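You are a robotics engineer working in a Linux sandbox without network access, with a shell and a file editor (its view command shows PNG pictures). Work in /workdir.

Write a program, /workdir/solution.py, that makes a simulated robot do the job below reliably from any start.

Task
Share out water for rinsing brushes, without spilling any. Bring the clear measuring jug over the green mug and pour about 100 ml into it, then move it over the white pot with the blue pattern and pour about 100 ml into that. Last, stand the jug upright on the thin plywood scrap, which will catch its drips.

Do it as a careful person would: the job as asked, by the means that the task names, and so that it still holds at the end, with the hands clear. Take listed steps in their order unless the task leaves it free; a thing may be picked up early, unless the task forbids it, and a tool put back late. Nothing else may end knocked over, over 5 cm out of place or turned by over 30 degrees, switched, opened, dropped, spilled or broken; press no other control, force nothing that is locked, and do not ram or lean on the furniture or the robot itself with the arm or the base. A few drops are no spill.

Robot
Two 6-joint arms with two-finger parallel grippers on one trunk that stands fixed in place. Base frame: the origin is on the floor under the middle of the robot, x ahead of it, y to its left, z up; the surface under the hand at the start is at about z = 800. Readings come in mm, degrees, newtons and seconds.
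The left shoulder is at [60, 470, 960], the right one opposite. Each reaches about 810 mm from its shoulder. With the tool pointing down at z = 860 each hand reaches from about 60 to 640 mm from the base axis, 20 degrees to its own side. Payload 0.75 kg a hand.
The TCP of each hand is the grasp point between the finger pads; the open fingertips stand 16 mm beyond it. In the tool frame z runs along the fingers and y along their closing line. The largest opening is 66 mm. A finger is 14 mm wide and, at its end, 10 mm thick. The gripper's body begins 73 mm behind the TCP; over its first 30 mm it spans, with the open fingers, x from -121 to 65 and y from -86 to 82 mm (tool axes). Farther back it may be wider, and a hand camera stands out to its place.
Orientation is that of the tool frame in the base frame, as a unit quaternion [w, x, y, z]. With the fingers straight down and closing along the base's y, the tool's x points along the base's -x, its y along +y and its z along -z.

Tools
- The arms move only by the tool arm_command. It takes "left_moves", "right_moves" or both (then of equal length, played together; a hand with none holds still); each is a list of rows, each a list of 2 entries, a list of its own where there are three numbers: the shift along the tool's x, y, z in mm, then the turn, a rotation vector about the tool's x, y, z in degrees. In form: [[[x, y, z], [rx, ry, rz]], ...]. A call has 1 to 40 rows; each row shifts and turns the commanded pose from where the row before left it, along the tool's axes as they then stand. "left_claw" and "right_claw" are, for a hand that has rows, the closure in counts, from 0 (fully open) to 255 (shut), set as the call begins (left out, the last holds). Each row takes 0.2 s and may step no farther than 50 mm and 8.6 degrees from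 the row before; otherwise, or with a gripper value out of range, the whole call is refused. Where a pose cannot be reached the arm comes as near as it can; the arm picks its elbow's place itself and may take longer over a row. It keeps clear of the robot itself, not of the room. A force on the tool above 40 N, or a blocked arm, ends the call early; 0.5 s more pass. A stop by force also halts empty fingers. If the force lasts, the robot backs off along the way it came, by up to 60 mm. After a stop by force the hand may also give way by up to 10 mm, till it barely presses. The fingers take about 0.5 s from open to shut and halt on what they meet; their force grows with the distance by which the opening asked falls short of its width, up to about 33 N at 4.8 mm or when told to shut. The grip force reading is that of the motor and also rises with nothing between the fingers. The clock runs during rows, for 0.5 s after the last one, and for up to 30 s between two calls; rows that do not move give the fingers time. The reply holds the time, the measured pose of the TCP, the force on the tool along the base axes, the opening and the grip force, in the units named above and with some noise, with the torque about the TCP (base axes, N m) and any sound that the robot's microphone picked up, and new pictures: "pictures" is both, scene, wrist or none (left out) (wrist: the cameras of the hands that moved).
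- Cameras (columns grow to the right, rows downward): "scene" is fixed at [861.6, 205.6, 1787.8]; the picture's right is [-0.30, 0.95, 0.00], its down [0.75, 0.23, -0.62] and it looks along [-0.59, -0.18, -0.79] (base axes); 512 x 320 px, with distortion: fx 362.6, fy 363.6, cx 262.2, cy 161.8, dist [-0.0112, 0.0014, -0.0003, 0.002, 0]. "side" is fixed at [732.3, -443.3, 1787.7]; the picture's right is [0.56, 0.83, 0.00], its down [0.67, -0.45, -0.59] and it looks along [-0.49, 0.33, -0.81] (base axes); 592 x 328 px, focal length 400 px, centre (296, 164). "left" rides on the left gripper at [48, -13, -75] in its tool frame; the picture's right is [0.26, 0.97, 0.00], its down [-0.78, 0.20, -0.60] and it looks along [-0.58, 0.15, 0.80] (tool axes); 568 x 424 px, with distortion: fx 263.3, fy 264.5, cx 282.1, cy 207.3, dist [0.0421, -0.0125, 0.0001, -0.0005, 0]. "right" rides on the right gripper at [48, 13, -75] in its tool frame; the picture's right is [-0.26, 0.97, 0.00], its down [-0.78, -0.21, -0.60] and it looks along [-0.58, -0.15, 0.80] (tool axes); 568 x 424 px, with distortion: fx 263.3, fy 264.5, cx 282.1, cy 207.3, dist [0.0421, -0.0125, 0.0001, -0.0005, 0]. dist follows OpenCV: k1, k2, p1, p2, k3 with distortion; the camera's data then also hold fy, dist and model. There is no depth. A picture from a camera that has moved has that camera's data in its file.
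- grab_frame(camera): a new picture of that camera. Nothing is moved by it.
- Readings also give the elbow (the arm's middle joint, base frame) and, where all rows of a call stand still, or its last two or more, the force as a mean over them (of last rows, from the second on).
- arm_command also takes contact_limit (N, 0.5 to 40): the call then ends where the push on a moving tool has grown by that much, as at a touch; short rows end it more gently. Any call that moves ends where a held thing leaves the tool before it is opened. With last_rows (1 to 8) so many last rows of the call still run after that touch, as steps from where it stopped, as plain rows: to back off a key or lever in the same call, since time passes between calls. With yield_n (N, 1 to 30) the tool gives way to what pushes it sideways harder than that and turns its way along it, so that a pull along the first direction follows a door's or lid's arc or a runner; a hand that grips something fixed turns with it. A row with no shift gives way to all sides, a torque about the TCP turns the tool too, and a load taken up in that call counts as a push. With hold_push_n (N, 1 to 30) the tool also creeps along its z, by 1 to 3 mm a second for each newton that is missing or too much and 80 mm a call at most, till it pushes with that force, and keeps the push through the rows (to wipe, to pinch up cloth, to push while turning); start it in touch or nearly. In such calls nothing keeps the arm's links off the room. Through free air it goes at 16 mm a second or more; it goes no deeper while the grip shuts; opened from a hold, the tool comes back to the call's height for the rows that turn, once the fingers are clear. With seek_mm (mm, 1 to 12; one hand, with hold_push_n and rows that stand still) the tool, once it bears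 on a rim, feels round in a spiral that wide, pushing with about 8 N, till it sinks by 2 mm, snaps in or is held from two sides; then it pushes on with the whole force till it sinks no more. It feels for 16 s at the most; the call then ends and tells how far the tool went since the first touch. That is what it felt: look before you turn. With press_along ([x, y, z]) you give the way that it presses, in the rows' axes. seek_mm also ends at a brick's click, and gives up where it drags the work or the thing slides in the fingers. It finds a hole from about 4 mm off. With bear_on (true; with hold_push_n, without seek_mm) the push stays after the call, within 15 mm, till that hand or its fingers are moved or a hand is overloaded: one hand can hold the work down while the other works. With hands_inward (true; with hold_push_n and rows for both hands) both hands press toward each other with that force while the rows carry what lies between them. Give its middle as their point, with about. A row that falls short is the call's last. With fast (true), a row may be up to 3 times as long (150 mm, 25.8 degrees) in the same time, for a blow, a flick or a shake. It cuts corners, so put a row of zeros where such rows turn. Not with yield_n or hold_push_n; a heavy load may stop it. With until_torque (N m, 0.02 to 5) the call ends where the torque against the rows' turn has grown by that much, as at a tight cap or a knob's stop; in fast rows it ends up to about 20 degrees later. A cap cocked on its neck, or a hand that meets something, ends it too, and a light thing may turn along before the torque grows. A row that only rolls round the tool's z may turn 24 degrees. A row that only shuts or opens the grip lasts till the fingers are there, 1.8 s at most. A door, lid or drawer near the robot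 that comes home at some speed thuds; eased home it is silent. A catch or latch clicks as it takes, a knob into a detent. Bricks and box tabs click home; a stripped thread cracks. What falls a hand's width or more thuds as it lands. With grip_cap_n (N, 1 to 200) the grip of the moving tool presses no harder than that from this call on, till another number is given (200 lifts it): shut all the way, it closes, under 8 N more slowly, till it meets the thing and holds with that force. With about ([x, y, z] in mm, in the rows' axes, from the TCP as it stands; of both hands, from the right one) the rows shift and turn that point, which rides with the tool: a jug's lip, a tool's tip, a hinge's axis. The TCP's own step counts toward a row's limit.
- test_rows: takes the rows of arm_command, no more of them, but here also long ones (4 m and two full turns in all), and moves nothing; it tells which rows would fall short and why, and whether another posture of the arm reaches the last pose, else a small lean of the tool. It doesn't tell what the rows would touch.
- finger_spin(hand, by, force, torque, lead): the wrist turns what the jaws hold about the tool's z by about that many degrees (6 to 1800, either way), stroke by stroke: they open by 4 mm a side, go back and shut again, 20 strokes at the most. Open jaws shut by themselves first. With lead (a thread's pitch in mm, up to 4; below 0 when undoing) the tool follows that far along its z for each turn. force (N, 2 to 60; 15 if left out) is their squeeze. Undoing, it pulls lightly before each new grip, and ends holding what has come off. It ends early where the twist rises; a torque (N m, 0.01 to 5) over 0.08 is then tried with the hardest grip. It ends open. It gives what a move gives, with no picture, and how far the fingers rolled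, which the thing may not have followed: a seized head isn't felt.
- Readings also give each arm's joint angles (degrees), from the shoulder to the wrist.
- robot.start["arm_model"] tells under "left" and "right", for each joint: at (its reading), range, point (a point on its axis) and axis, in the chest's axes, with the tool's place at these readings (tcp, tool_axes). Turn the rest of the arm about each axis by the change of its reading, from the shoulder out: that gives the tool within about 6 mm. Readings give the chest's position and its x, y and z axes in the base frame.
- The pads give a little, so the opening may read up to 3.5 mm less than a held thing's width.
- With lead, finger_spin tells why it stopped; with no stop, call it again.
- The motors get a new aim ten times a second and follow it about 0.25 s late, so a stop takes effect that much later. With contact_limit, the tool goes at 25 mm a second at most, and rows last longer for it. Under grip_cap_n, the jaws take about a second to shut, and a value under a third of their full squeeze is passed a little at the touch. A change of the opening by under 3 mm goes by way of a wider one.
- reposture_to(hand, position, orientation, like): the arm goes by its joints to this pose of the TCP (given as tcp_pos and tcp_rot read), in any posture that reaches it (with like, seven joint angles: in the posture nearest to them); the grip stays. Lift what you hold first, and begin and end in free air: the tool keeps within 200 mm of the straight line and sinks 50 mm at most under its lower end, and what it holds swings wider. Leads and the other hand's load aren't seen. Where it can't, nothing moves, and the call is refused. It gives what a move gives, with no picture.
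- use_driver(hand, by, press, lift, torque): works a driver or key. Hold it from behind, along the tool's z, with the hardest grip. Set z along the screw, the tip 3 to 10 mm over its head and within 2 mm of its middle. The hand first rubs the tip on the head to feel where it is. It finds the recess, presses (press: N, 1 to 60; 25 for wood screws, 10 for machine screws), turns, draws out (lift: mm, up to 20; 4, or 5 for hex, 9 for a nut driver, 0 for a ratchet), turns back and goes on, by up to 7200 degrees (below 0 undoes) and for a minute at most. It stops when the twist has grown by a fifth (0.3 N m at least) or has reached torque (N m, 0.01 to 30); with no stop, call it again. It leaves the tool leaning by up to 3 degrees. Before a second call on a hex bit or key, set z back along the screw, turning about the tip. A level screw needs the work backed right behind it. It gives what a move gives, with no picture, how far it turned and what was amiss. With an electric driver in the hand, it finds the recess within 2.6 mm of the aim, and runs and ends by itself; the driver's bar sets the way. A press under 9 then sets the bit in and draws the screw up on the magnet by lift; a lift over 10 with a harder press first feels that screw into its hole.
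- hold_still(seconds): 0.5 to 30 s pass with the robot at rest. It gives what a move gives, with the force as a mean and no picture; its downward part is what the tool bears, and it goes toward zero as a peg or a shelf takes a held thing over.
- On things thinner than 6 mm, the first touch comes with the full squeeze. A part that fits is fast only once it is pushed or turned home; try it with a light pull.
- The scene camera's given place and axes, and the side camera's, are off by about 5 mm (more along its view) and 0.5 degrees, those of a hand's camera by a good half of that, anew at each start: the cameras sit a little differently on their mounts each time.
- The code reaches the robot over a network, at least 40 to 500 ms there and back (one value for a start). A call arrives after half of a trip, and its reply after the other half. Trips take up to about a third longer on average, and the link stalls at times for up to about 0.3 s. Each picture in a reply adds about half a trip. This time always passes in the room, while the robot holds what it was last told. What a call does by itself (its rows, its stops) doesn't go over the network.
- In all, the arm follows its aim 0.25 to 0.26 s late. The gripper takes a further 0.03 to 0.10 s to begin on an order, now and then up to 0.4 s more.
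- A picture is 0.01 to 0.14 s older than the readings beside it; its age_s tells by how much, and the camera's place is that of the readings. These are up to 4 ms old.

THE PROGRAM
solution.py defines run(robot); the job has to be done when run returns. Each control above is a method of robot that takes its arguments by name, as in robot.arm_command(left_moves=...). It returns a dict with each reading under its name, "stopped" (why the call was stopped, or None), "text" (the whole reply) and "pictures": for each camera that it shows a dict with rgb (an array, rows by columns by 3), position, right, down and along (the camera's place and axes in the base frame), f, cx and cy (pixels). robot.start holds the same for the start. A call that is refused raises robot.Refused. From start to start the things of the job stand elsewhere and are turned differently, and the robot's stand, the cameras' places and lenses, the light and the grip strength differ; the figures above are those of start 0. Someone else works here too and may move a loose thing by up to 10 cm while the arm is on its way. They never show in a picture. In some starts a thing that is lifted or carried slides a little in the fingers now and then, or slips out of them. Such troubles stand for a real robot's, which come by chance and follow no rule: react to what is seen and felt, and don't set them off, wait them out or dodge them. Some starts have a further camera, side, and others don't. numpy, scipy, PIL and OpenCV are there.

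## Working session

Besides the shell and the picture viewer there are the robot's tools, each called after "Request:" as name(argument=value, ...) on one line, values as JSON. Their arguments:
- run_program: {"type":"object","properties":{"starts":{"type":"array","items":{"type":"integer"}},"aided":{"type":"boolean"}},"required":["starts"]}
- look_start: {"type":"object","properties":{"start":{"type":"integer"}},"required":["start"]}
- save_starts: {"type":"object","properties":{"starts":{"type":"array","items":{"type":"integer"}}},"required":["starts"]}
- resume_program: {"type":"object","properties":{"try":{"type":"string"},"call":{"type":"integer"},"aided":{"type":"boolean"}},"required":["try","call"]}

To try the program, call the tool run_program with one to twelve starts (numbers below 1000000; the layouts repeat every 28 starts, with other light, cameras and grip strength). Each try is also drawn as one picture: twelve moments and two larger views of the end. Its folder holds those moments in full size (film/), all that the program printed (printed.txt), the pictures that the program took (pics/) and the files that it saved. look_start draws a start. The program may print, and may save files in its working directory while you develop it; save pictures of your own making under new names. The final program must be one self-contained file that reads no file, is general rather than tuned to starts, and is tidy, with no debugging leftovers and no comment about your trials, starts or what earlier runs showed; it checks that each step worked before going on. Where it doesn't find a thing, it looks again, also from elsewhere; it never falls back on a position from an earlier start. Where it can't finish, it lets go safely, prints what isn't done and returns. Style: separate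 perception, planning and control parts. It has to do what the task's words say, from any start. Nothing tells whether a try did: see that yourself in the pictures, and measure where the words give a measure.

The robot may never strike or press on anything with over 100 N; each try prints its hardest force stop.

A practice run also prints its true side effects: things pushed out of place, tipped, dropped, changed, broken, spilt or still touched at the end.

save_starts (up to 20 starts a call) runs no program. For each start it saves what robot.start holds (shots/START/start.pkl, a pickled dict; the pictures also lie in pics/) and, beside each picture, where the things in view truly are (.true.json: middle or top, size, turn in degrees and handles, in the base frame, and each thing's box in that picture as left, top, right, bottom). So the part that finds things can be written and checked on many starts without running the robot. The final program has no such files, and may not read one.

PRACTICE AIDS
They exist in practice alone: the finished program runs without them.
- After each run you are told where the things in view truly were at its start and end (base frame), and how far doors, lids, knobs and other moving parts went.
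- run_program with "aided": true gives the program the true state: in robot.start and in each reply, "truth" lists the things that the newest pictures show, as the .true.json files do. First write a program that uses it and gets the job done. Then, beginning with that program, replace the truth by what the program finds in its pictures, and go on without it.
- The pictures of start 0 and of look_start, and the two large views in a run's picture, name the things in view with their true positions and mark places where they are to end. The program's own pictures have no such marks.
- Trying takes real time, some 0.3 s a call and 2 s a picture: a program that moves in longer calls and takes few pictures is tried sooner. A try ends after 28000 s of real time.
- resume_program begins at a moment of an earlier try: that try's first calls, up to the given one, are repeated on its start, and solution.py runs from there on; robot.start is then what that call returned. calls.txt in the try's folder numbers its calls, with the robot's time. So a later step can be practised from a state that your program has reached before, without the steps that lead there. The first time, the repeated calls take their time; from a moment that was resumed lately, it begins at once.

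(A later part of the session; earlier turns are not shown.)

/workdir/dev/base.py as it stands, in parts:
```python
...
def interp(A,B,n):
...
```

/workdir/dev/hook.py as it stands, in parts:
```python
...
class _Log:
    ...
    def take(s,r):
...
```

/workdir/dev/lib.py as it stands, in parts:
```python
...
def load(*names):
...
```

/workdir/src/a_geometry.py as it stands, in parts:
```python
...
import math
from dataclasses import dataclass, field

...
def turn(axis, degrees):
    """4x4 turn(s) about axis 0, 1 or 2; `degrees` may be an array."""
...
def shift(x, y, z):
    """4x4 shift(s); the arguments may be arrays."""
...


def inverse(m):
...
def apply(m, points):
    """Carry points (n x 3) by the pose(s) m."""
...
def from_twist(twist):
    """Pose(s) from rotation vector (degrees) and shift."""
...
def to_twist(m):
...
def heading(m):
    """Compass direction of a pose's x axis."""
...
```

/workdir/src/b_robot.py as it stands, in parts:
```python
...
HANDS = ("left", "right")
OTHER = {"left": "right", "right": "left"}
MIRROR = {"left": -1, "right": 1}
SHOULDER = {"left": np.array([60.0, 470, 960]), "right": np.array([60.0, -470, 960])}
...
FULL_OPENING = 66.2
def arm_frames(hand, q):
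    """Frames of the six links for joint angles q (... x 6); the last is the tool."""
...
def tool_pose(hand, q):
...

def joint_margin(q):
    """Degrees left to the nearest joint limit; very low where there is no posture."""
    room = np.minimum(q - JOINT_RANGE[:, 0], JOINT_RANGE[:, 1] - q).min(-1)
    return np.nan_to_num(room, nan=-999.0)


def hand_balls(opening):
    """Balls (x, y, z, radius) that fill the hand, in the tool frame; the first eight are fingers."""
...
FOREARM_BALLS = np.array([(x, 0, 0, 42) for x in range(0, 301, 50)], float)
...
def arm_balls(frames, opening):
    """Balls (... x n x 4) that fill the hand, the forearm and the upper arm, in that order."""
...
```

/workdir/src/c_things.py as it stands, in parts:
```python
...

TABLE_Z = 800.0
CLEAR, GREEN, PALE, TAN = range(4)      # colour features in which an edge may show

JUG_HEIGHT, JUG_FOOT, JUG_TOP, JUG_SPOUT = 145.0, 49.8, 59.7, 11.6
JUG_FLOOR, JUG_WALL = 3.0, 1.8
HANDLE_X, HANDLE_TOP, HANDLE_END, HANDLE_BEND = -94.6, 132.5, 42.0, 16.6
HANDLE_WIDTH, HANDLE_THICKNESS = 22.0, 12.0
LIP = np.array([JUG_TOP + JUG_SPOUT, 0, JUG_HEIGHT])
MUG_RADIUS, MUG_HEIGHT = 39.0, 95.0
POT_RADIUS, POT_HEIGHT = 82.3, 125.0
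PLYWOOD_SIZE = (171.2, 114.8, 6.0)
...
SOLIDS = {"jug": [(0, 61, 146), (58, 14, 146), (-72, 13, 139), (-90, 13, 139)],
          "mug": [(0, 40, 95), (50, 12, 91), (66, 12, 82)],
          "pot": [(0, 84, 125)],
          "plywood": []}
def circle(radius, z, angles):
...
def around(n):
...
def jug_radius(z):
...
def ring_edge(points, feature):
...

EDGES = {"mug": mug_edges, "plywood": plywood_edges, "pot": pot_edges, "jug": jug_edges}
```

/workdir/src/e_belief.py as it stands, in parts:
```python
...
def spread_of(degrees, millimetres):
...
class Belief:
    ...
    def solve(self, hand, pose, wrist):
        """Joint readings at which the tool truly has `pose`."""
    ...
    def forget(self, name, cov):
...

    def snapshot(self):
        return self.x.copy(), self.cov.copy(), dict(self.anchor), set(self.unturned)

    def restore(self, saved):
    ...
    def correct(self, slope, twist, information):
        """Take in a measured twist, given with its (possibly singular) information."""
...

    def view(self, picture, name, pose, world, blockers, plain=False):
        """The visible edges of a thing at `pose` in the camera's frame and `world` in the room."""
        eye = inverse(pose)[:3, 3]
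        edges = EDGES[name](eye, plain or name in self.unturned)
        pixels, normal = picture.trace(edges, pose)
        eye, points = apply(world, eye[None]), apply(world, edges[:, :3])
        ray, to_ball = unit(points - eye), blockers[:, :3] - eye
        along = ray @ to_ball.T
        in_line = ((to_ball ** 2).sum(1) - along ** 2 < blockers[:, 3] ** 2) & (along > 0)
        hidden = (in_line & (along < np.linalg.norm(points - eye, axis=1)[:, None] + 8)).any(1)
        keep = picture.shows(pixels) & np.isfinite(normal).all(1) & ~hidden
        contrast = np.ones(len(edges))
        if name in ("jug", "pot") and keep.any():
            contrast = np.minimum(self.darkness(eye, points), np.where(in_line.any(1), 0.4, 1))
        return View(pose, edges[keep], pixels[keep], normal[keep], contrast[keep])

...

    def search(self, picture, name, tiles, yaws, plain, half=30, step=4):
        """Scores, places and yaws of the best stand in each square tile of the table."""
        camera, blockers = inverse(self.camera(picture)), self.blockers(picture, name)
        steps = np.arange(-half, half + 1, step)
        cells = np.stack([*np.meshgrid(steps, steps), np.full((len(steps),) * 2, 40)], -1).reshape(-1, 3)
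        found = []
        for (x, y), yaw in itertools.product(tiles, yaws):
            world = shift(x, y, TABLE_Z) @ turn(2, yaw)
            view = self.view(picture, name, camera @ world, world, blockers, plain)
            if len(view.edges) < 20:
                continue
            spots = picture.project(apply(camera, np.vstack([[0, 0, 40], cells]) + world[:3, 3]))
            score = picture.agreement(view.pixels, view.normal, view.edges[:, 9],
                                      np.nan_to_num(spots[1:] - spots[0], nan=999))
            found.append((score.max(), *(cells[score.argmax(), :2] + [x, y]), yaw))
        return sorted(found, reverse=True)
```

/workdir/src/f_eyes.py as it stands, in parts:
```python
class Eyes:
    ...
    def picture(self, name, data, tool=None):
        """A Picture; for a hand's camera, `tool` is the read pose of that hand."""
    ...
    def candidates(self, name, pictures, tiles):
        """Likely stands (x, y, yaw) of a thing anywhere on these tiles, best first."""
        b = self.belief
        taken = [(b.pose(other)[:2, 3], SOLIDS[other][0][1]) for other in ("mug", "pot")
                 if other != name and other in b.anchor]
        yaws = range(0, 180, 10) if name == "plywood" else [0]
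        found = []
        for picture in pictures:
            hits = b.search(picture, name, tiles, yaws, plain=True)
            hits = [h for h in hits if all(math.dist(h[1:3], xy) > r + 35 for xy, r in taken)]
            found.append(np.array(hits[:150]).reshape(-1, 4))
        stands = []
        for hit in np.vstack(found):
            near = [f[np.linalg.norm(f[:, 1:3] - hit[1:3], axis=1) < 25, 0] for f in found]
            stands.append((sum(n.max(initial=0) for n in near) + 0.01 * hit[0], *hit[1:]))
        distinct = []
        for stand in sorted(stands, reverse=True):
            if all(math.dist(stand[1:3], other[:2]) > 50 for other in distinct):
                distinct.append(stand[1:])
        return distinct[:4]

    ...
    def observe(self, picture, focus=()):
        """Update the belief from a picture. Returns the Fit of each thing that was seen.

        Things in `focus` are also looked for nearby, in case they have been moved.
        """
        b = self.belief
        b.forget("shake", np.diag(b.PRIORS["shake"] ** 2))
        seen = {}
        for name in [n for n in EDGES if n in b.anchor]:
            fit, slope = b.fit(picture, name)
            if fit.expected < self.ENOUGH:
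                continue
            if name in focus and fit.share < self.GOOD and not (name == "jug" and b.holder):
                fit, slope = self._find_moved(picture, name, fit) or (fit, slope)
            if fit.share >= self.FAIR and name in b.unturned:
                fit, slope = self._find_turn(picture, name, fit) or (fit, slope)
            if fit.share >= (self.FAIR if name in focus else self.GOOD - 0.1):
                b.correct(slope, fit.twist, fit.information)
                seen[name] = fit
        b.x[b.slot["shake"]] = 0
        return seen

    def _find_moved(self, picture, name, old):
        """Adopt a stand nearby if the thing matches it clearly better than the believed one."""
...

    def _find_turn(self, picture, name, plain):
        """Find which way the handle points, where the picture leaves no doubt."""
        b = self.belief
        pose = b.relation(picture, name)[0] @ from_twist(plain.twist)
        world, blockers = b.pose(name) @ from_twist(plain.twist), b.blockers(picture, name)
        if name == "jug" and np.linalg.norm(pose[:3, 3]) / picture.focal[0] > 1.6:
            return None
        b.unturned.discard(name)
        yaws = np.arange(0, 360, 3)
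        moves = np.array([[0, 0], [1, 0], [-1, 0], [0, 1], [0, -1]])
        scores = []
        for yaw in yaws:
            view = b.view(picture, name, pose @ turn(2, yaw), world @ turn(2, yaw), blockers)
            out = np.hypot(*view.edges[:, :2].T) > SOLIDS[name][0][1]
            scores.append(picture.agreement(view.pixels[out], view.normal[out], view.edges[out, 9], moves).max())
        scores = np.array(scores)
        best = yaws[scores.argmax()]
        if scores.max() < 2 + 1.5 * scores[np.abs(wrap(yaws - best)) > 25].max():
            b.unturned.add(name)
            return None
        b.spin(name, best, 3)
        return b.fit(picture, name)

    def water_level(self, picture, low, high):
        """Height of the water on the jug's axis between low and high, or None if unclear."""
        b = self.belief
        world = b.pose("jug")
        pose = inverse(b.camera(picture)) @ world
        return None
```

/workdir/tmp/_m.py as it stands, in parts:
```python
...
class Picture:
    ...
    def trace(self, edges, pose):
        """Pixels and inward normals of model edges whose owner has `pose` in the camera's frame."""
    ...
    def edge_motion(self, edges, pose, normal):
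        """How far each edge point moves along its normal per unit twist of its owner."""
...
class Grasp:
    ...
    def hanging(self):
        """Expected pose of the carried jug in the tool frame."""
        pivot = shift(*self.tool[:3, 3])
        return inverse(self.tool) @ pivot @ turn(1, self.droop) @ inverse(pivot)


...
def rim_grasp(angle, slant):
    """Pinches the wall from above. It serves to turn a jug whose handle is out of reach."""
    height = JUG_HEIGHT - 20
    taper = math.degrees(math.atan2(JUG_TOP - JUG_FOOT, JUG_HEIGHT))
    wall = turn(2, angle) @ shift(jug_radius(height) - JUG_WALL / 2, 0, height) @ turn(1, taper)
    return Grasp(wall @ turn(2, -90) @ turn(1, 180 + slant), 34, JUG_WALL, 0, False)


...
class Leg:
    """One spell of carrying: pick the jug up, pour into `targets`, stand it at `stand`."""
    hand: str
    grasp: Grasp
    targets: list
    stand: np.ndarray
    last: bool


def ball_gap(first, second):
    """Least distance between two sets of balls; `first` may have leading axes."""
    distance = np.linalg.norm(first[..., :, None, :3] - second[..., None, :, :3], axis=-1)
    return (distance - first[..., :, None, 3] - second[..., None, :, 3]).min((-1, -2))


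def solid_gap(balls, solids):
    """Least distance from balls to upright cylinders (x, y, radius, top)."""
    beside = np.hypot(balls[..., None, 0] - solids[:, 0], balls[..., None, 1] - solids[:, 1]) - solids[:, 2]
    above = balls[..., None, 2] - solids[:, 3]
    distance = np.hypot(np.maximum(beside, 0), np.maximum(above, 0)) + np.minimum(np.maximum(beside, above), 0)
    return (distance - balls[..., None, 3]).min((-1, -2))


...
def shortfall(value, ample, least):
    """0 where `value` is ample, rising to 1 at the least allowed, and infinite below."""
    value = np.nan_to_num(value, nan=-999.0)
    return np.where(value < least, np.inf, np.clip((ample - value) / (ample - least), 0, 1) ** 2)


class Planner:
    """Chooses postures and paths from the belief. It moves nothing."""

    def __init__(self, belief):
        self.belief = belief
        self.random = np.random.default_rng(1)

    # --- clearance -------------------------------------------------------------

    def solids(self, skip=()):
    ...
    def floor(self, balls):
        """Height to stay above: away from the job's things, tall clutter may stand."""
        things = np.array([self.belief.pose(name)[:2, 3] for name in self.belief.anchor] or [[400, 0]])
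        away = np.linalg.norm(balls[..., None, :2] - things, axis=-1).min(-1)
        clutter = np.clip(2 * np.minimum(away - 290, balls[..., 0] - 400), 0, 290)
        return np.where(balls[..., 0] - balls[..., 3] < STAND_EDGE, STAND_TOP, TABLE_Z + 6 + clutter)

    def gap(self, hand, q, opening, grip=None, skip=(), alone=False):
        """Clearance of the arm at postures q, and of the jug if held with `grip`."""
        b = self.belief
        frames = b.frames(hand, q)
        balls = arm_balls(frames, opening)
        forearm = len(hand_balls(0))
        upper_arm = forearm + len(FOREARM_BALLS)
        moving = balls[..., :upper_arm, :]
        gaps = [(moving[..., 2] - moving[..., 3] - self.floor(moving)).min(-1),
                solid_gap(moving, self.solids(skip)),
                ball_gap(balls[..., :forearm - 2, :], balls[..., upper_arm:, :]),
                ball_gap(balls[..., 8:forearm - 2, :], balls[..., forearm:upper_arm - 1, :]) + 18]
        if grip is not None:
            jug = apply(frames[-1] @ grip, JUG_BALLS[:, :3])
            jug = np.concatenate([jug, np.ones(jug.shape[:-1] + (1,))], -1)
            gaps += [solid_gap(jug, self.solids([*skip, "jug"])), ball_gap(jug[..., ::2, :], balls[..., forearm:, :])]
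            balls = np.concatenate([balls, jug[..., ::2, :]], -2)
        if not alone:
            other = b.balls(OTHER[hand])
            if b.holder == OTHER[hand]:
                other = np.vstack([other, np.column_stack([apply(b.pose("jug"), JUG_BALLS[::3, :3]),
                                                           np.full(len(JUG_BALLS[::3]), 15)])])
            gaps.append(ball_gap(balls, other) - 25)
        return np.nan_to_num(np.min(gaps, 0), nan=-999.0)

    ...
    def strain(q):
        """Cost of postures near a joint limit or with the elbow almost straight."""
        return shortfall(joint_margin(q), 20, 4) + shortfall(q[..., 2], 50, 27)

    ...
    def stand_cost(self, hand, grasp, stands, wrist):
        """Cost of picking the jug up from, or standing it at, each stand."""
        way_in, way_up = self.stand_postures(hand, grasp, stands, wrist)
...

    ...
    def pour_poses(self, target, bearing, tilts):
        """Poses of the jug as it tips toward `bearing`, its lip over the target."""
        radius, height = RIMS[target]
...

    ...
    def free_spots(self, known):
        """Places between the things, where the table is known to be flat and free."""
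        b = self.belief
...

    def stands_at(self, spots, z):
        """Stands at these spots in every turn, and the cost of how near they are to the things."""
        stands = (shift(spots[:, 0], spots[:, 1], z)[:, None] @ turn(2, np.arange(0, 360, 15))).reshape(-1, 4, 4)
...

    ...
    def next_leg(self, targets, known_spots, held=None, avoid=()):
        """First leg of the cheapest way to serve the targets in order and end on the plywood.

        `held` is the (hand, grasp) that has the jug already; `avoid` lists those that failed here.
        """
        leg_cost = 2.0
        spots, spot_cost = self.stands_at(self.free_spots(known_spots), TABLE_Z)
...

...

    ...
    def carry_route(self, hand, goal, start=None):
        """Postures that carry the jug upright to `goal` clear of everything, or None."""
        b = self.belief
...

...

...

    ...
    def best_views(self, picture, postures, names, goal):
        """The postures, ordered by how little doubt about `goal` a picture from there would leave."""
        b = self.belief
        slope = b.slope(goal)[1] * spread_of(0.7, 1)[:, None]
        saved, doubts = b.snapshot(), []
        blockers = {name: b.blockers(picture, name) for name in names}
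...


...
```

```bash
cd /workdir; cat > src/g_planning.py <<'E'


# =============================================================================
# Planning
# =============================================================================

WRISTS = (-1, 1)
APPROACH = 55.0
CLEAR_HEIGHT = TABLE_Z + JUG_HEIGHT + 20    # a hand above this passes over all the things
STAND_EDGE, STAND_TOP = 170.0, 835.0        # the robot's own base plate
REST = np.array([0.0, -35, 95, 0, 100, 0])
POUR_TILTS = np.arange(0.0, 81, 8)
RIMS = {"mug": (MUG_RADIUS, MUG_HEIGHT), "pot": (POT_RADIUS, POT_HEIGHT)}
JUG_POINTS = np.vstack([circle(jug_radius(z), z, around(14) + np.pi / 14) for z in (0, 35, 70, 100, 125, 145)]
                       + [[LIP, (64, 0, 130), (HANDLE_X - 6, 0, 42), (HANDLE_X - 6, 0, 90)]])


@dataclass(eq=False)
class Hold:
    """A way for one arm to hold the jug."""
    hand: str
    wrist: int
    tool: np.ndarray        # pose of the tool in the jug's frame
    opening: float          # of the fingers on the way in
    widths: tuple           # least and most between them when they hold
    lift: float             # height to which the jug is raised before it is carried
    pours: bool             # firm enough to pour with
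    droop: float = 0.0      # degrees by which the lifted jug will hang forward

    @property
    def grip(self):
        """Expected pose of the carried jug in the tool frame."""
        pivot = shift(*self.tool[:3, 3])
        return inverse(self.tool) @ pivot @ turn(1, self.droop) @ inverse(pivot)


def handle_hold(hand, wrist, side, pitch):
    """From the side, one finger through the handle, so that the jug cannot slide out."""
    tool = shift(HANDLE_X, 0, 80) @ turn(2, side * 90) @ turn(1, 90 + pitch) @ shift(0, 0, 1)
    return Hold(hand, wrist, tool, opening=30, widths=(7, 13), lift=140, pours=True, droop=3)


def rim_hold(hand, angle, slant):
    """Pinches the wall from above. It serves to turn a jug whose handle is out of reach."""
    height = JUG_HEIGHT - 20
    taper = math.degrees(math.atan2(JUG_TOP - JUG_FOOT, JUG_HEIGHT))
    wall = turn(2, angle) @ shift(jug_radius(height) - JUG_WALL / 2, 0, height) @ turn(1, taper)
    tool = wall @ turn(2, -90) @ turn(1, 180 + slant)
    return Hold(hand, 1, tool, opening=34, widths=(1, 9), lift=40, pours=False)


HOLDS = [handle_hold(*way) for way in itertools.product(HANDS, WRISTS, (-1, 1), (10, 16))]
HOLDS += [rim_hold(hand, side * angle, slant) for hand in HANDS for side in (-1, 1)
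          for angle, slant in ((55, 0), (125, 0), (90, -28), (90, 28))]


@dataclass
class Leg:
    """One spell of carrying: pick the jug up, pour into `targets`, stand it at `stand`."""
    hold: Hold
    targets: list
    stand: np.ndarray
    last: bool


def jug_balls(poses):
    points = apply(poses, JUG_POINTS)
    return np.concatenate([points, np.ones(points.shape[:-1] + (1,))], -1)


def ball_gap(first, second):
    """Least distance between two sets of balls; `first` may have leading axes."""
    distance = np.linalg.norm(first[..., :, None, :3] - second[..., None, :, :3], axis=-1)
    return (distance - first[..., :, None, 3] - second[..., None, :, 3]).min((-1, -2))


def solid_gap(balls, solids):
    """Least distance from balls to upright cylinders (x, y, radius, top)."""
    beside = np.hypot(balls[..., None, 0] - solids[:, 0], balls[..., None, 1] - solids[:, 1]) - solids[:, 2]
    above = balls[..., None, 2] - solids[:, 3]
    distance = np.hypot(np.maximum(beside, 0), np.maximum(above, 0)) + np.minimum(np.maximum(beside, above), 0)
    return (distance - balls[..., None, 3]).min((-1, -2))


def joint_line(start, end, step=4.0):
    return np.linspace(start, end, 2 + int(np.abs(end - start).max() / step))


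def shortfall(value, ample, least):
    """0 where `value` is ample, rising to 1 at the least allowed, and infinite below."""
    value = np.nan_to_num(value, nan=-999.0)
    return np.where(value < least, np.inf, np.clip((ample - value) / (ample - least), 0, 1) ** 2)


def strain(q):
    """Cost of postures near a joint limit or with the elbow almost straight."""
    return shortfall(joint_margin(q), 20, 4) + shortfall(q[..., 2], 50, 27)


def chain_cost(q):
    """Cost of a straight move of the tool through the postures along the last but one axis."""
    with np.errstate(invalid="ignore"):
        jump = np.abs(np.diff(q, axis=-2)).max((-1, -2), initial=0)
    return strain(q).max(-1) + shortfall(-jump, -20, -45) + shortfall(np.abs(q[..., 4]).min(-1), 25, 9)


def usable_part(path):
    """The path up to where the arm can no longer follow it."""
    end = len(path)
    while end > 1 and np.isinf(chain_cost(path[:end])):
        end -= 1
    return path[:end]


class Planner:
    """Chooses postures and paths from the belief. It moves nothing."""

    def __init__(self, belief):
        self.belief = belief
        self.random = np.random.default_rng(1)

    # --- clearance -----------------------------------------------------------------

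    def solids(self, with_jug):
        b = self.belief
        rows = [(*SHOULDER[hand][:2], 85, 930) for hand in HANDS]
        for name in b.anchor:
            if name == "jug" and (b.holder or not with_jug):
                continue
            pose = b.pose(name)
            for x, radius, height in SOLIDS[name]:
                if name in b.unturned:
                    x, radius = 0, abs(x) + radius
                rows.append((*apply(pose, np.array([[x, 0, 0]]))[0, :2], radius, pose[2, 3] + height))
        return np.array(rows)

    def floor(self, balls):
        """Height to stay above: away from the job's things, tall clutter may stand."""
        things = np.array([self.belief.pose(name)[:2, 3] for name in self.belief.anchor] or [[400, 0]])
        away = np.linalg.norm(balls[..., None, :2] - things, axis=-1).min(-1)
        clutter = np.clip(2 * np.minimum(away - 290, balls[..., 0] - 400), 0, 290)
        return np.where(balls[..., 0] - balls[..., 3] < STAND_EDGE, STAND_TOP, TABLE_Z + 6 + clutter)

    def occupied(self, hand, q):
        """Balls that fill an arm, and the jug if it holds it, at all these postures."""
        b = self.belief
        balls = b.balls(hand, q).reshape(-1, 4)
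        if b.holder != hand:
            return balls
        return np.vstack([balls, jug_balls(b.tool(hand, q) @ b.grip()).reshape(-1, 4)[::3] + [0, 0, 0, 14]])

    def gap(self, hand, q, opening, grip=None, at_jug=False, others=()):
        """Clearance of the arm at postures q, and of the jug if held with `grip`.

        `at_jug` leaves out the standing jug; `others` are further balls to keep clear of.
        """
        frames = self.belief.frames(hand, q)
        balls = arm_balls(frames, opening)
        forearm = len(hand_balls(0))
        upper_arm = forearm + len(FOREARM_BALLS)
        moving = balls[..., :upper_arm, :]
        gaps = [(moving[..., 2] - moving[..., 3] - self.floor(moving)).min(-1),
                solid_gap(moving, self.solids(grip is None and not at_jug)),
                ball_gap(balls[..., :forearm - 2, :], balls[..., upper_arm:, :]),
                ball_gap(balls[..., 8:forearm - 2, :], balls[..., forearm:upper_arm - 1, :]) + 18]
        if grip is not None:
            jug = jug_balls(frames[-1] @ grip)
            gaps += [solid_gap(jug, self.solids(False)), ball_gap(jug[..., ::2, :], balls[..., forearm:, :])]
            balls = np.concatenate([balls, jug[..., ::2, :]], -2)
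        if len(others):
            gaps.append(ball_gap(balls, others) - 25)
        return np.nan_to_num(np.min(gaps, 0), nan=-999.0)

    def other_arm(self, hand):
        return self.occupied(OTHER[hand], self.belief.joints[OTHER[hand]])

    def lowest(self, hand, q):
        balls = self.belief.balls(hand, q)[..., :len(hand_balls(0)), :]
        return (balls[..., 2] - balls[..., 3]).min(-1)

    # --- picking up and standing -------------------------------------------------------

    def way_in(self, hold, stands):
        """Postures on the way in to the standing jug."""
        steps = shift(0, 0, np.linspace(-APPROACH, 0, 4))
        return self.belief.solve(hold.hand, stands[..., None, :, :] @ hold.tool @ steps, hold.wrist)

    def way_up(self, hold, stands):
        """Postures on the way up from there with the jug hanging level."""
        steps = shift(0, 0, np.arange(0, hold.lift + 1, 20))
        return self.belief.solve(hold.hand, steps @ stands[..., None, :, :] @ inverse(hold.grip), hold.wrist)

    def stand_cost(self, hold, stands):
        """Cost of picking the jug up from, or standing it at, each stand."""
        way_in, way_up = self.way_in(hold, stands), self.way_up(hold, stands)
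        cost = chain_cost(np.concatenate([way_in, way_up[:, :3]], 1))
        ok = np.isfinite(cost)
        if ok.any():
            gap = self.gap(hold.hand, way_in[ok][:, [0, 2, 3]], hold.opening, at_jug=True).min(-1)
            cost[ok] += (shortfall(gap, 30, 8) + 0.3 * shortfall(-np.abs(way_in[ok, -1, 3]), -100, -172)
                         + np.minimum(chain_cost(way_up[ok]), 1))
        return cost + (0 if hold.pours else 1)

    # --- pouring -------------------------------------------------------------------------

    def pour_poses(self, target, bearing, tilts):
        """Poses of the jug as it tips toward `bearing`, its lip over the target."""
        radius, height = RIMS[target]
        tilts = np.asarray(tilts, float)
        drop = JUG_HEIGHT * np.cos(np.radians(tilts)) * np.clip((58 - tilts) / 30, 0, 1)
        back = radius * 0.2 + 50 * np.clip((40 - tilts) / 40, 0, 1)
        lip = shift(-back, 0, height + 26 + np.maximum(drop, 0)) @ turn(1, tilts) @ shift(*-LIP)
        place = shift(*self.belief.pose(target)[:2, 3], TABLE_Z)
        return place @ turn(2, np.asarray(bearing)[..., None]) @ lip

    def pour_postures(self, hold, target, bearing, tilts):
        poses = self.pour_poses(target, bearing, tilts)
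        return self.belief.solve(hold.hand, poses @ inverse(hold.grip), hold.wrist)

    def pour_costs(self, hold, target, bearings):
        """Cost of pouring into the target toward each bearing."""
        q = self.pour_postures(hold, target, bearings, POUR_TILTS)
        cost = chain_cost(q) + (0 if hold.pours else np.inf)
        ok = np.isfinite(cost)
        if ok.any():
            gap = self.gap(hold.hand, q[ok], HANDLE_THICKNESS, hold.grip).min(-1)
            cost[ok] += shortfall(gap, 22, 3) + 0.3 * shortfall(-np.abs(q[ok, 0, 3]), -100, -172)
        return cost

    # --- the order of legs -----------------------------------------------------------------

    def free_spots(self, known):
        """Places between the things, where the table is known to be flat and free."""
        b = self.belief
        corners = [b.pose(name)[:2, 3] for name in ("mug", "pot", "plywood")] + list(known)
        hull = cv2.convexHull(np.array(corners, np.float32))
        grid = [p for p in itertools.product(range(240, 640, 30), range(-400, 300, 45))
                if cv2.pointPolygonTest(hull, p, False) >= 0]
        spots = np.array(grid + list(known), float)
        on_board = apply(inverse(b.pose("plywood")), np.column_stack([spots, 0 * spots[:, 0]]))
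        beside = np.maximum(np.abs(on_board[:, :2]) - np.array(PLYWOOD_SIZE[:2]) / 2, 0)
        return spots[np.linalg.norm(beside, axis=1) > JUG_FOOT + 12]

    def stands_at(self, spots, z):
        """Stands at these spots in every turn, and the cost of how near they are to the things."""
        stands = (shift(spots[:, 0], spots[:, 1], z)[:, None] @ turn(2, np.arange(0, 360, 15))).reshape(-1, 4, 4)
        cost = shortfall(solid_gap(jug_balls(stands), self.solids(False)), 50, 8)
        return stands[np.isfinite(cost)], cost[np.isfinite(cost)]

    def final_stands(self):
        board = self.belief.pose("plywood")
        along = np.array([0, -18, 18])
        spots = apply(board, np.stack([along, 0 * along, 0 * along], -1))
        stands, cost = self.stands_at(spots, TABLE_Z + PLYWOOD_SIZE[2])
        return stands, cost + 0.03 * np.linalg.norm(stands[:, :2, 3] - board[:2, 3], axis=1)

    def next_leg(self, targets, known_spots, held, penalty):
        """First leg of the cheapest way to serve the targets in order and end on the plywood.

        `held` is the Hold that has the jug already, if any. `penalty(hold, step)` is the
        added cost of a step that has failed before.
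        """
        leg_cost, stages = 2.0, len(targets) + 1
        holds = HOLDS + ([held] if held else [])
        spots, spot_cost = self.stands_at(self.free_spots(known_spots), TABLE_Z)
        finals, final_cost = self.final_stands()
        at_spot = np.array([self.stand_cost(hold, spots) for hold in holds]) + spot_cost / 2
        at_final = np.array([self.stand_cost(hold, finals) + penalty(hold, "plywood") for hold in holds]) + final_cost
        pours = np.array([[self.pour_costs(hold, target, np.arange(0, 360, 10)).min() + penalty(hold, target)
                           for target in targets] for hold in holds]).reshape(len(holds), -1)

        from_spot = np.full((stages, len(spots)), np.inf)
        for _ in range(5):
            ending = at_spot[None] + from_spot[:, None]
            onward = ending.min(-1, initial=np.inf)
            onward[-1] = np.minimum(onward[-1], at_final.min(-1, initial=np.inf))
            carrying = np.array([[pours[:, k:j].sum(1) + onward[j] + (0 if j >= k else np.inf)
                                  for j in range(stages)] for k in range(stages)])
            from_spot = (leg_cost + at_spot[None] + carrying.min(1)[..., None])[:, :len(HOLDS)].min(1)

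        if held:
            first = np.array([np.inf] * len(HOLDS) + [0])
        else:
            here = self.belief.pose("jug")[None]
            first = np.array([self.stand_cost(hold, here)[0] + penalty(hold, "jug") for hold in holds])
        total = carrying[0] + first
        done, way = np.unravel_index(total.argmin(), total.shape)
        if not np.isfinite(total[done, way]):
            return None
        last = done == len(targets) and at_final[way].min(initial=np.inf) <= onward[done, way]
        stand = finals[at_final[way].argmin()] if last else spots[ending[done, way].argmin()]
        return Leg(holds[way], targets[:done], stand, last)

    def refuges(self, hold, known_spots):
        """Every stand that this hold can put the jug on, easiest first."""
        stands, cost = (np.concatenate(parts) for parts in zip(
            self.final_stands(), self.stands_at(self.free_spots(known_spots), TABLE_Z)))
        cost = cost + self.stand_cost(hold, stands)
        return [stands[i] for i in np.argsort(cost) if np.isfinite(cost[i])]

    # --- paths -------------------------------------------------------------------------------

    def climb(self, hand, q):
        """Postures straight up from q, until the empty hand is above the things."""
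        b = self.belief
        rises = np.arange(20, CLEAR_HEIGHT - self.lowest(hand, q) + 20, 20)
        path = usable_part(np.vstack([q, b.solve(hand, shift(0, 0, rises) @ b.tool(hand, q), np.sign(q[4]))]))
        gap = self.gap(hand, path, b.opening[hand])
        return path[np.logical_and.accumulate(gap >= min(gap[0], 15) - 3)]

    def route(self, hand, goal, tries=60):
        """Pieces of path that take the empty hand to `goal` clear of everything, or None."""
        b, others = self.belief, self.other_arm(hand)
        up, down = self.climb(hand, b.joints[hand]), self.climb(hand, goal)[::-1]
        start, end = up[-1], down[0]

        def margins(path):
            return np.array([self.gap(hand, path, b.opening[hand], others=others) - 25,
                             self.lowest(hand, path) - CLEAR_HEIGHT])

        def clear(path):
            have = margins(path)
            gone = np.r_[0, np.abs(np.diff(path, axis=0)).max(1).cumsum()]
            need = np.minimum(have[:, :1] + gone / 3, have[:, -1:] + (gone[-1] - gone) / 3) - 4
            return (have >= np.minimum(need, 0)).all()

        def raised(q, amount):
            return q - amount * np.array([0, 1, 0.3, 0, 0, 0])

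        detours = [[], [raised((start + end) / 2, 12)], [raised(start, 15), raised(end, 15)],
                   [raised(start, 30), raised(end, 30)], [raised(start, 15), REST, raised(end, 15)]]
        detours += [[raised(q, 15) + self.random.normal(size=6) * [20, 15, 15, 20, 20, 20] for q in (start, end)]
                    for _ in range(tries)]
        for vias in detours:
            if all(np.isfinite(strain(via)) for via in vias):
                points = [start, *vias, end]
                pieces = [joint_line(a, c) for a, c in zip(points, points[1:])]
                if clear(np.vstack(pieces)):
                    return [piece for piece in [up, *pieces, down] if len(piece) > 1]
        return None

    def carry_route(self, hand, goal):
        """Postures that carry the jug upright to `goal` clear of everything, or None."""
        b, others = self.belief, self.other_arm(hand)
        start, grip = b.joints[hand], b.grip()

        def attitude(q):
            jug = b.tool(hand, q) @ grip
            return np.concatenate([57.3 * jug[..., 2, :2], jug[..., 2:3, 3] / 6], -1)

        def gap(q):
            return self.gap(hand, q, b.opening[hand], grip, others=others)

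        ends = gap(np.array([start, goal]))
        for rise, bend in itertools.product((0, 50, 110, 160), (0, 20, -20, 40)):
            path = joint_line(start, goal, 3)
            hump = np.sin(np.linspace(0, np.pi, len(path)))[:, None]
            wanted = np.linspace(attitude(start), attitude(goal), len(path)) + hump ** 0.7 * [0, 0, rise / 6]
            path = path + hump * [0, -bend, bend, 0, 0, 0]
            for _ in range(14):
                now = attitude(path)
                slope = (attitude(path[:, None] + 0.1 * np.eye(6)) - now[:, None]) / 0.1
                step = np.linalg.solve(slope.transpose(0, 2, 1) @ slope + 0.05 * np.eye(3),
                                       (wanted - now)[..., None])
                path = path + np.clip(0.7 * (slope @ step)[..., 0], -10, 10)
            smooth = np.abs(np.diff(path, axis=0)).max() < 12 and np.abs(attitude(path) - wanted).max() < 4
            reachable = (joint_margin(path).min() > 2 and path[:, 2].min() > 22
                         and (path[:, 4] * np.sign(goal[4])).min() > 7)
            if smooth and reachable and gap(path).min() >= min(20, ends.min() - 3):
                return path
        return None

    # --- looking ---------------------------------------------------------------------------------

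    def viewpoints(self, picture, point, elevations, distances, others):
        """Clear postures from which a hand's camera sees `point` above the fingers."""
        hand = picture.name
        grid = np.array(list(itertools.product(range(0, 360, 15), elevations, distances, range(0, 360, 30))), float)
        grid += self.random.uniform(-1, 1, grid.shape) * [7, 4, 25, 15]
        cameras = (shift(*point) @ turn(2, grid[:, 0]) @ turn(1, 90 + grid[:, 1]) @ shift(0, 0, -grid[:, 2])
                   @ turn(2, grid[:, 3]) @ turn(0, -13))
        q = np.vstack([self.belief.solve(hand, cameras @ inverse(picture.mount), wrist) for wrist in WRISTS])
        with np.errstate(invalid="ignore"):
            ok = (strain(q) < 0.9) & (np.abs(q[:, 4]) > 14) & (np.abs(q[:, 3]) < 135)
        nearness = np.tile(grid[:, 2], 2)[ok] * self.random.uniform(1, 2, ok.sum())
        q = q[ok][np.argsort(nearness)[:240]]
        if len(q):
            q = q[self.lowest(hand, q) > CLEAR_HEIGHT]
        clear = [self.gap(hand, posture, FULL_OPENING, others=others) > 30 for posture in q]
        return q[np.array(clear, bool)][:60]

    def best_views(self, picture, postures, names, goal, level=None):
        """The postures, ordered by how little doubt about `goal` a picture from there would leave.

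        Given a `level`, the water's surface at that height in the jug is to be seen as well.
        """
        b = self.belief
        slope = b.slope(goal)[1] * spread_of(0.7, 1)[:, None]
        saved, doubts = b.snapshot(), []
        blockers = {name: b.blockers(picture, name) for name in names}
        for q in postures:
            b.forget("shake", np.diag(b.PRIORS["shake"] ** 2))
            doubt = np.abs(q - b.joints[picture.name]).max() / 600
            for name in names:
                pose, relation = b.relation(picture, name, q)
                view = b.view(picture, name, pose, b.pose(name), blockers[name])
                motion = picture.edge_motion(view.edges, pose, view.normal)
                b.correct(relation, np.zeros(6), motion.T @ (view.contrast[:, None] ** 2 * motion))
                doubt += 2 * max(0.0, 1 - view.contrast.sum() / 90)
                if name == "jug" and level:
                    view = b.view(picture, name, pose, b.pose(name), blockers[name], water_edges(level, UP))
                    rise = picture.edge_motion(view.edges, pose, view.normal)[:, 5] * view.contrast
                    doubt += 8 / (np.linalg.norm(rise) + 0.1)
            doubts.append(doubt + math.sqrt(np.trace(slope @ b.cov @ slope.T)))
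            b.restore(saved)
        return postures[np.argsort(doubts)]
E
python - <<'E'
p='/workdir/src/c_things.py'; s=open(p).read()
s=s.replace('''EDGES = {"mug"''','''EDGES = {"mug"''')
s+='''

# --- the water in the jug ----------------------------------------------------------

def water_edges(level, up):
    """Where the surface meets the wall; `level` is its height on the jug's axis."""
    a = around(72)
    slant = np.cos(a) * up[0] / up[2] + np.sin(a) * up[1] / up[2]
    z = level - (jug_radius(level) - JUG_WALL) * slant
    return ring_edge(circle(jug_radius(z) - JUG_WALL, z, a), CLEAR)


LEVELS = np.arange(JUG_FLOOR, JUG_HEIGHT, 1.0)
LEVEL_VOLUMES = np.r_[0, np.cumsum(np.pi * (jug_radius(LEVELS[1:] - 0.5) - JUG_WALL) ** 2)] / 1000


def volume_at_level(level):
    return float(np.interp(level, LEVELS, LEVEL_VOLUMES))


def level_of_volume(volume):
    return float(np.interp(volume, LEVEL_VOLUMES, LEVELS))


def capacity(tilt):
    """Water that lies below the lip when the jug is tipped toward its spout."""
    z = LEVELS + 0.5
    radius = jug_radius(z) - JUG_WALL
    shore = np.clip((LIP[0] - JUG_WALL - (LIP[2] - z) / math.tan(math.radians(tilt))) / radius, -1, 1)
    return float((radius ** 2 * (np.arccos(shore) - shore * np.sqrt(1 - shore ** 2))).sum() / 1000)


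def tilt_for_volume(volume):
    """Tilt at which just this much water lies below the lip."""
    tilts = np.arange(85.0, 20, -1)
    return float(np.interp(volume, [capacity(tilt) for tilt in tilts], tilts))
'''
s=s.replace('TABLE_Z = 800.0\n','TABLE_Z = 800.0\nUP = np.array([0.0, 0, 1])\n')
open(p,'w').write(s)

p='/workdir/src/e_belief.py'; s=open(p).read()
s=s.replace('''    def view(self, picture, name, pose, world, blockers, plain=False):
        """The visible edges of a thing at `pose` in the camera's frame and `world` in the room."""
        eye = inverse(pose)[:3, 3]
        edges = EDGES[name](eye, plain or name in self.unturned)
''','''    def view(self, picture, name, pose, world, blockers, edges=None):
        """The visible edges of a thing at `pose` in the camera's frame and `world` in the room."""
        eye = inverse(pose)[:3, 3]
        if edges is None:
            edges = EDGES[name](eye, name in self.unturned)
''')
s=s.replace("def search(self, picture, name, tiles, yaws, plain, half=30, step=4):","def search(self, picture, name, tiles, yaws, half=30, step=4):")
s=s.replace("            view = self.view(picture, name, camera @ world, world, blockers, plain)\n","            edges = EDGES[name](inverse(camera @ world)[:3, 3], True)\n            view = self.view(picture, name, camera @ world, world, blockers, edges)\n")
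s=s.replace('''    def snapshot(self):''','''    def take(self, hand, grip):
        """Believe that a hand carries the jug, at about this pose in its tool frame."""
        self.holder, self.anchor["jug"] = hand, grip
        self.forget("jug", np.zeros((6, 6)))
        self.loosen(2)

    def loosen(self, amount):
        """Allow for the held jug having slid and turned in the fingers."""
        grip, s = self.grip(), self.slot["jug"]
        slides = from_twist(np.diag(spread_of(0.01 * amount, 0.016 * amount)))
        twists = 100 * to_twist(inverse(grip) @ slides @ grip)
        self.cov[s, s] += twists.T @ twists

    def release(self, z, place_sd):
        """Believe that the jug stands at height z below where it was held."""
        pose = self.pose("jug")
        self.holder = None
        self.stand("jug", *pose[:2, 3], heading(pose), place_sd, place_sd, z)

    def snapshot(self):''')
open(p,'w').write(s)

p='/workdir/src/f_eyes.py'; s=open(p).read()
s=s.replace("yaws, plain=True)","yaws)")
s=s.replace('''            if name in focus and fit.share < self.GOOD and not (name == "jug" and b.holder):
                fit, slope = self._find_moved(picture, name, fit) or (fit, slope)
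''','''            if name in focus and fit.share < self.GOOD:
                find = self._find_slid if name == "jug" and b.holder else self._find_moved
                fit, slope = find(picture, name, fit) or (fit, slope)
''')
s=s.replace('''    def _find_turn(self''','''    def _find_slid(self, picture, name, old):
        """Adopt a larger slide in the fingers if the jug matches it clearly better."""
        b = self.belief
        saved = b.snapshot()
        b.loosen(5)
        fit, slope = b.fit(picture, name)
        if fit.share > max(self.FAIR, old.share + 0.1):
            return fit, slope
        b.restore(saved)
        return None

    def _find_turn(self''')
s=s[:s.index('    def water_level')]+'''    def water_level(self, picture, low, high):
        """Height of the water on the jug's axis, between low and high; None if it is unclear."""
        b = self.belief
        fit = b.fit(picture, "jug")[0]
        if fit.share < self.FAIR or fit.expected < self.ENOUGH:
            return None
        move, blockers = from_twist(fit.twist), b.blockers(picture, "jug")
        pose, world = b.relation(picture, "jug")[0] @ move, b.pose("jug") @ move
        levels, scores = np.arange(low - 2, high + 2, 0.25), []
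        for level in levels:
            view = b.view(picture, "jug", pose, world, blockers, water_edges(level, world[2, :3]))
            if len(view.edges) < 25:
                return None
            offsets, rise = picture.steps(view.pixels, view.normal, view.edges[:, 9], 0)
            rise = np.convolve(np.tanh(rise[:, 0]), np.ones(5) / 5, "same")
            weight = view.contrast * np.abs(picture.edge_motion(view.edges, pose, view.normal)[:, 5])
            scores.append(np.abs(rise) @ weight / weight.sum())
        scores = np.array(scores)
        best = levels[scores.argmax()]
        self.debug = levels, scores
        if scores.max() < 1.2 * scores[np.abs(levels - best) > 4].max(initial=0.15):
            return None
        return best
'''
open(p,'w').write(s)
E
cat > src/h_control.py <<'E'


# =============================================================================
# Control
# =============================================================================

class Trouble(Exception):
    """A step did not work."""


def read_pose(reply, hand):
    w, x, y, z = reply[hand + "_tcp_rot"]
    pose = shift(*reply[hand + "_tcp_pos"])
    pose[:3, :3] = Rotation.from_quat([x, y, z, w]).as_matrix()
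    return pose


class Arms:
    """Drives the arms along joint paths, making up for the joints' friction and sag."""

    LAG = np.array([0.2, 0.95, 0.35, 0.2, 0.3, 0.25])       # degrees by which a moving joint trails
    COMPLIANCE = np.array([0, 0.35, 0.15, 0.9, 0.3, 3.9])   # degrees per N m
    OWN_WEIGHT = np.array([0, 9, 6, 3, 0, 0])               # N at the hand that each joint feels
    BRISK, CAREFUL, SLOW = (42, 7.5), (22, 4.0), (8, 1.8)   # mm and degrees per row
    ROWS = 40

    def __init__(self, robot, belief):
        self.robot, self.belief = robot, belief
        self.read, self.order, self.aim = {}, {}, {}
        self.load = dict.fromkeys(HANDS, 0.0)
        self.trim = {hand: np.zeros(6) for hand in HANDS}
        self.trail = {hand: np.zeros(6) for hand in HANDS}
        self.note(robot.start)
        for hand in HANDS:
            self.synchronise(hand)

    def note(self, reply):
        for hand in HANDS:
            self.read[hand] = read_pose(reply, hand)
            self.belief.joints[hand] = np.delete(np.array(reply[hand + "_joint angles"], float), 2)
            self.belief.opening[hand] = reply[hand + "_grip_width"]
        return reply

    def command_for(self, hand, q):
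        """Joint angles to ask for so that the arm, with its load, comes to rest at q."""
        frames = arm_frames(hand, q)
        torque = self.OWN_WEIGHT * joint_torques(hand, frames, apply(frames[-1], -120 * UP[None])[0])
        if self.belief.holder == hand:
            middle = apply(frames[-1] @ self.belief.grip(), 40 * UP[None])[0]
            torque += self.load[hand] * joint_torques(hand, frames, middle)
        return q - self.COMPLIANCE * torque + self.trim[hand] + self.LAG * self.trail[hand]

    def swing(self, hand, q):
        """Go by the joints to a posture nearby. The robot's commanded pose is known afterwards."""
        self.trail[hand] = np.zeros(6)
        like = self.command_for(hand, q)
        pose = tool_pose(hand, like)
        x, y, z, w = Rotation.from_matrix(pose[:3, :3]).as_quat().tolist()
        self.note(self.robot.reposture_to(hand=hand, position=pose[:3, 3].tolist(), orientation=[w, x, y, z],
                                          like=np.insert(like, 2, 0).tolist()))
        self.order[hand], self.aim[hand] = pose, q

    def synchronise(self, hand):
        """Take up from where the arm is: rows only say how to change the commanded pose."""
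        self.trim[hand] = np.zeros(6)
        try:
            self.swing(hand, self.belief.joints[hand])
        except self.robot.Refused:
            self.order[hand], self.aim[hand] = self.read[hand], self.belief.joints[hand]

    def send(self, hand, postures, rest=2, load=None, **options):
        """One call: a row for each posture, then `rest` rows that stand still.

        Over the rows the weight that the hand is expected to bear changes to `load`.
        """
        poses = [self.order[hand]]
        loads = np.linspace(self.load[hand], self.load[hand] if load is None else load, len(postures) + 1)
        for q, self.load[hand] in zip(postures, loads[1:]):
            self.trail[hand] = np.clip(self.trail[hand] + (q - self.aim[hand]) / 0.25, -1, 1)
            self.aim[hand] = q
            poses.append(tool_pose(hand, self.command_for(hand, q)))
        poses = np.array(poses + poses[-1:] * rest)
        rows = [[t[3:].tolist(), t[:3].tolist()] for t in to_twist(inverse(poses[:-1]) @ poses[1:])]
        try:
            reply = self.note(self.robot.arm_command(**{hand + "_moves": rows}, **options))
        except self.robot.Refused as refusal:
            reply = {"stopped": str(refusal)}
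        self.order[hand] = poses[-1]
        if reply["stopped"] or np.abs(self.belief.joints[hand] - self.aim[hand]).max() > 20:
            self.synchronise(hand)
            raise Trouble(f"the {hand} arm was stopped: {reply['stopped'] or 'it fell short'}")
        return reply

    def follow(self, hand, path, speed, free=True):
        """Go along a path of postures, easing in and out. In `free` air, learn from the miss."""
        path = np.vstack([self.aim[hand], path[min(1, len(path) - 1):]])
        poses = tool_pose(hand, path)
        steps = to_twist(inverse(poses[:-1]) @ poses[1:])
        rows = np.max([np.linalg.norm(steps[:, 3:], axis=1) / speed[0],
                       np.linalg.norm(steps[:, :3], axis=1) / speed[1],
                       np.abs(np.diff(path, axis=0)).max(1) / (1.6 * speed[1])], 0)
        along = np.r_[0, np.cumsum(rows + 1e-6)]
        calls = math.ceil(along[-1] / (self.ROWS - 9))
        count = math.ceil(along[-1] / calls) + 4
        pace = np.minimum(np.minimum(np.arange(count) + 1, count - np.arange(count)), 4)
        for call in range(calls):
            marks = (call + pace.cumsum() / pace.sum()) * along[-1] / calls
            postures = np.stack([np.interp(marks, along, joint) for joint in path.T], -1)
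            self.send(hand, postures)
            if free and abs(postures[-1, 4]) > 15:
                moved = np.abs(postures[-1] - postures[-min(count, 7)]) > 1
                miss = np.clip(self.aim[hand] - self.belief.joints[hand], -1.5, 1.5)
                self.trim[hand] = np.clip(self.trim[hand] + 0.6 * moved * miss, -2.5, 2.5)

    def travel(self, hand, path):
        """Move the empty hand. Near the straight wrist, poses do not fix the joints: swing there."""
        straight = np.convolve(np.abs(path[:, 4]) < 8, np.ones(3))[1:-1] > 0
        cuts = [0, *(np.flatnonzero(np.diff(straight)) + 1), len(path)]
        for first, end in zip(cuts, cuts[1:]):
            if straight[first]:
                for q in path[first:end][::-6][::-1]:
                    self.swing(hand, q)
            else:
                self.follow(hand, path[max(first - 1, 0):end], self.BRISK)

    def miss(self, hand):
        """How far the tool is from where it should be; a degree counts as 1.5 mm."""
        twist = to_twist(inverse(tool_pose(hand, self.aim[hand])) @ self.read[hand])
        return np.linalg.norm(twist * spread_of(1.5, 1))

    def settle(self, hand, tolerance=3.0, tries=3):
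        """Nudge the arm until it reads the posture aimed at."""
        for _ in range(tries):
            if self.miss(hand) < tolerance:
                return
            error = np.clip(self.aim[hand] - self.belief.joints[hand], -2, 2)
            error[np.abs(error) < 0.15] = 0
            self.trim[hand] = self.trim[hand] + 0.7 * error
            self.trail[hand] = np.clip(self.trail[hand] + 1.2 * np.sign(error), -1, 1)
            self.send(hand, [self.aim[hand]])

    def bear(self, hand, weight):
        """Take up or hand over a weight (N) on the spot."""
        self.send(hand, [self.aim[hand]] * 4, load=weight)

    def fingers(self, hand, opening):
        """Set the fingers' opening (0 shuts them hard) and return the width that results."""
        self.send(hand, [], rest=5, **{hand + "_claw": round(255 * (1 - opening / FULL_OPENING))})
        return self.belief.opening[hand]

    def wait(self, seconds):
        self.note(self.robot.hold_still(seconds=seconds))

    def photograph(self, camera):
        """A new picture; that of a hand's camera comes with fresh readings."""
        if camera in HANDS:
            return self.send(camera, [], rest=1, pictures="wrist")["pictures"][camera]
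        return self.robot.grab_frame(camera=camera)["pictures"][camera]
E
python - <<'E'
p='/workdir/src/b_robot.py'; s=open(p).read()
s=s.replace('''def joint_margin(q):''','''def joint_torques(hand, frames, point):
    """Torque on each joint (N m) from a weight of 1 N at a point."""
    axes = np.array([frame[:3, axis] for frame, axis in zip(frames, (2, 1, 1, 0, 1, 2))])
    levers = point - np.array([frame[:3, 3] for frame in frames])
    s = MIRROR[hand]
    return (np.cross(levers, [0, 0, -0.001]) * axes).sum(1) * [s, 1, 1, s, 1, s]


def joint_margin(q):''')
open(p,'w').write(s)
p='/workdir/src/a_geometry.py'; s=open(p).read()
s=s.replace("from dataclasses import dataclass, field","from collections import Counter\nfrom dataclasses import dataclass, replace")
open(p,'w').write(s)
E
cd dev; python - <<'E'
from lib import *
exec(load('a','b','c'))
print([(t,round(capacity(t))) for t in range(50,84,2)], volume_at_level(39), [round(tilt_for_volume(v),1) for v in (300,200,100)])
E
```

```text
[(50, 491), (52, 442), (54, 394), (56, 347), (58, 302), (60, 259), (62, 218), (64, 181), (66, 146), (68, 114), (70, 86), (72, 60), (74, 39), (76, 21), (78, 8), (80, 1), (82, 0)] 276.43284274472114 [58.1, 63.0, 69.0]
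```

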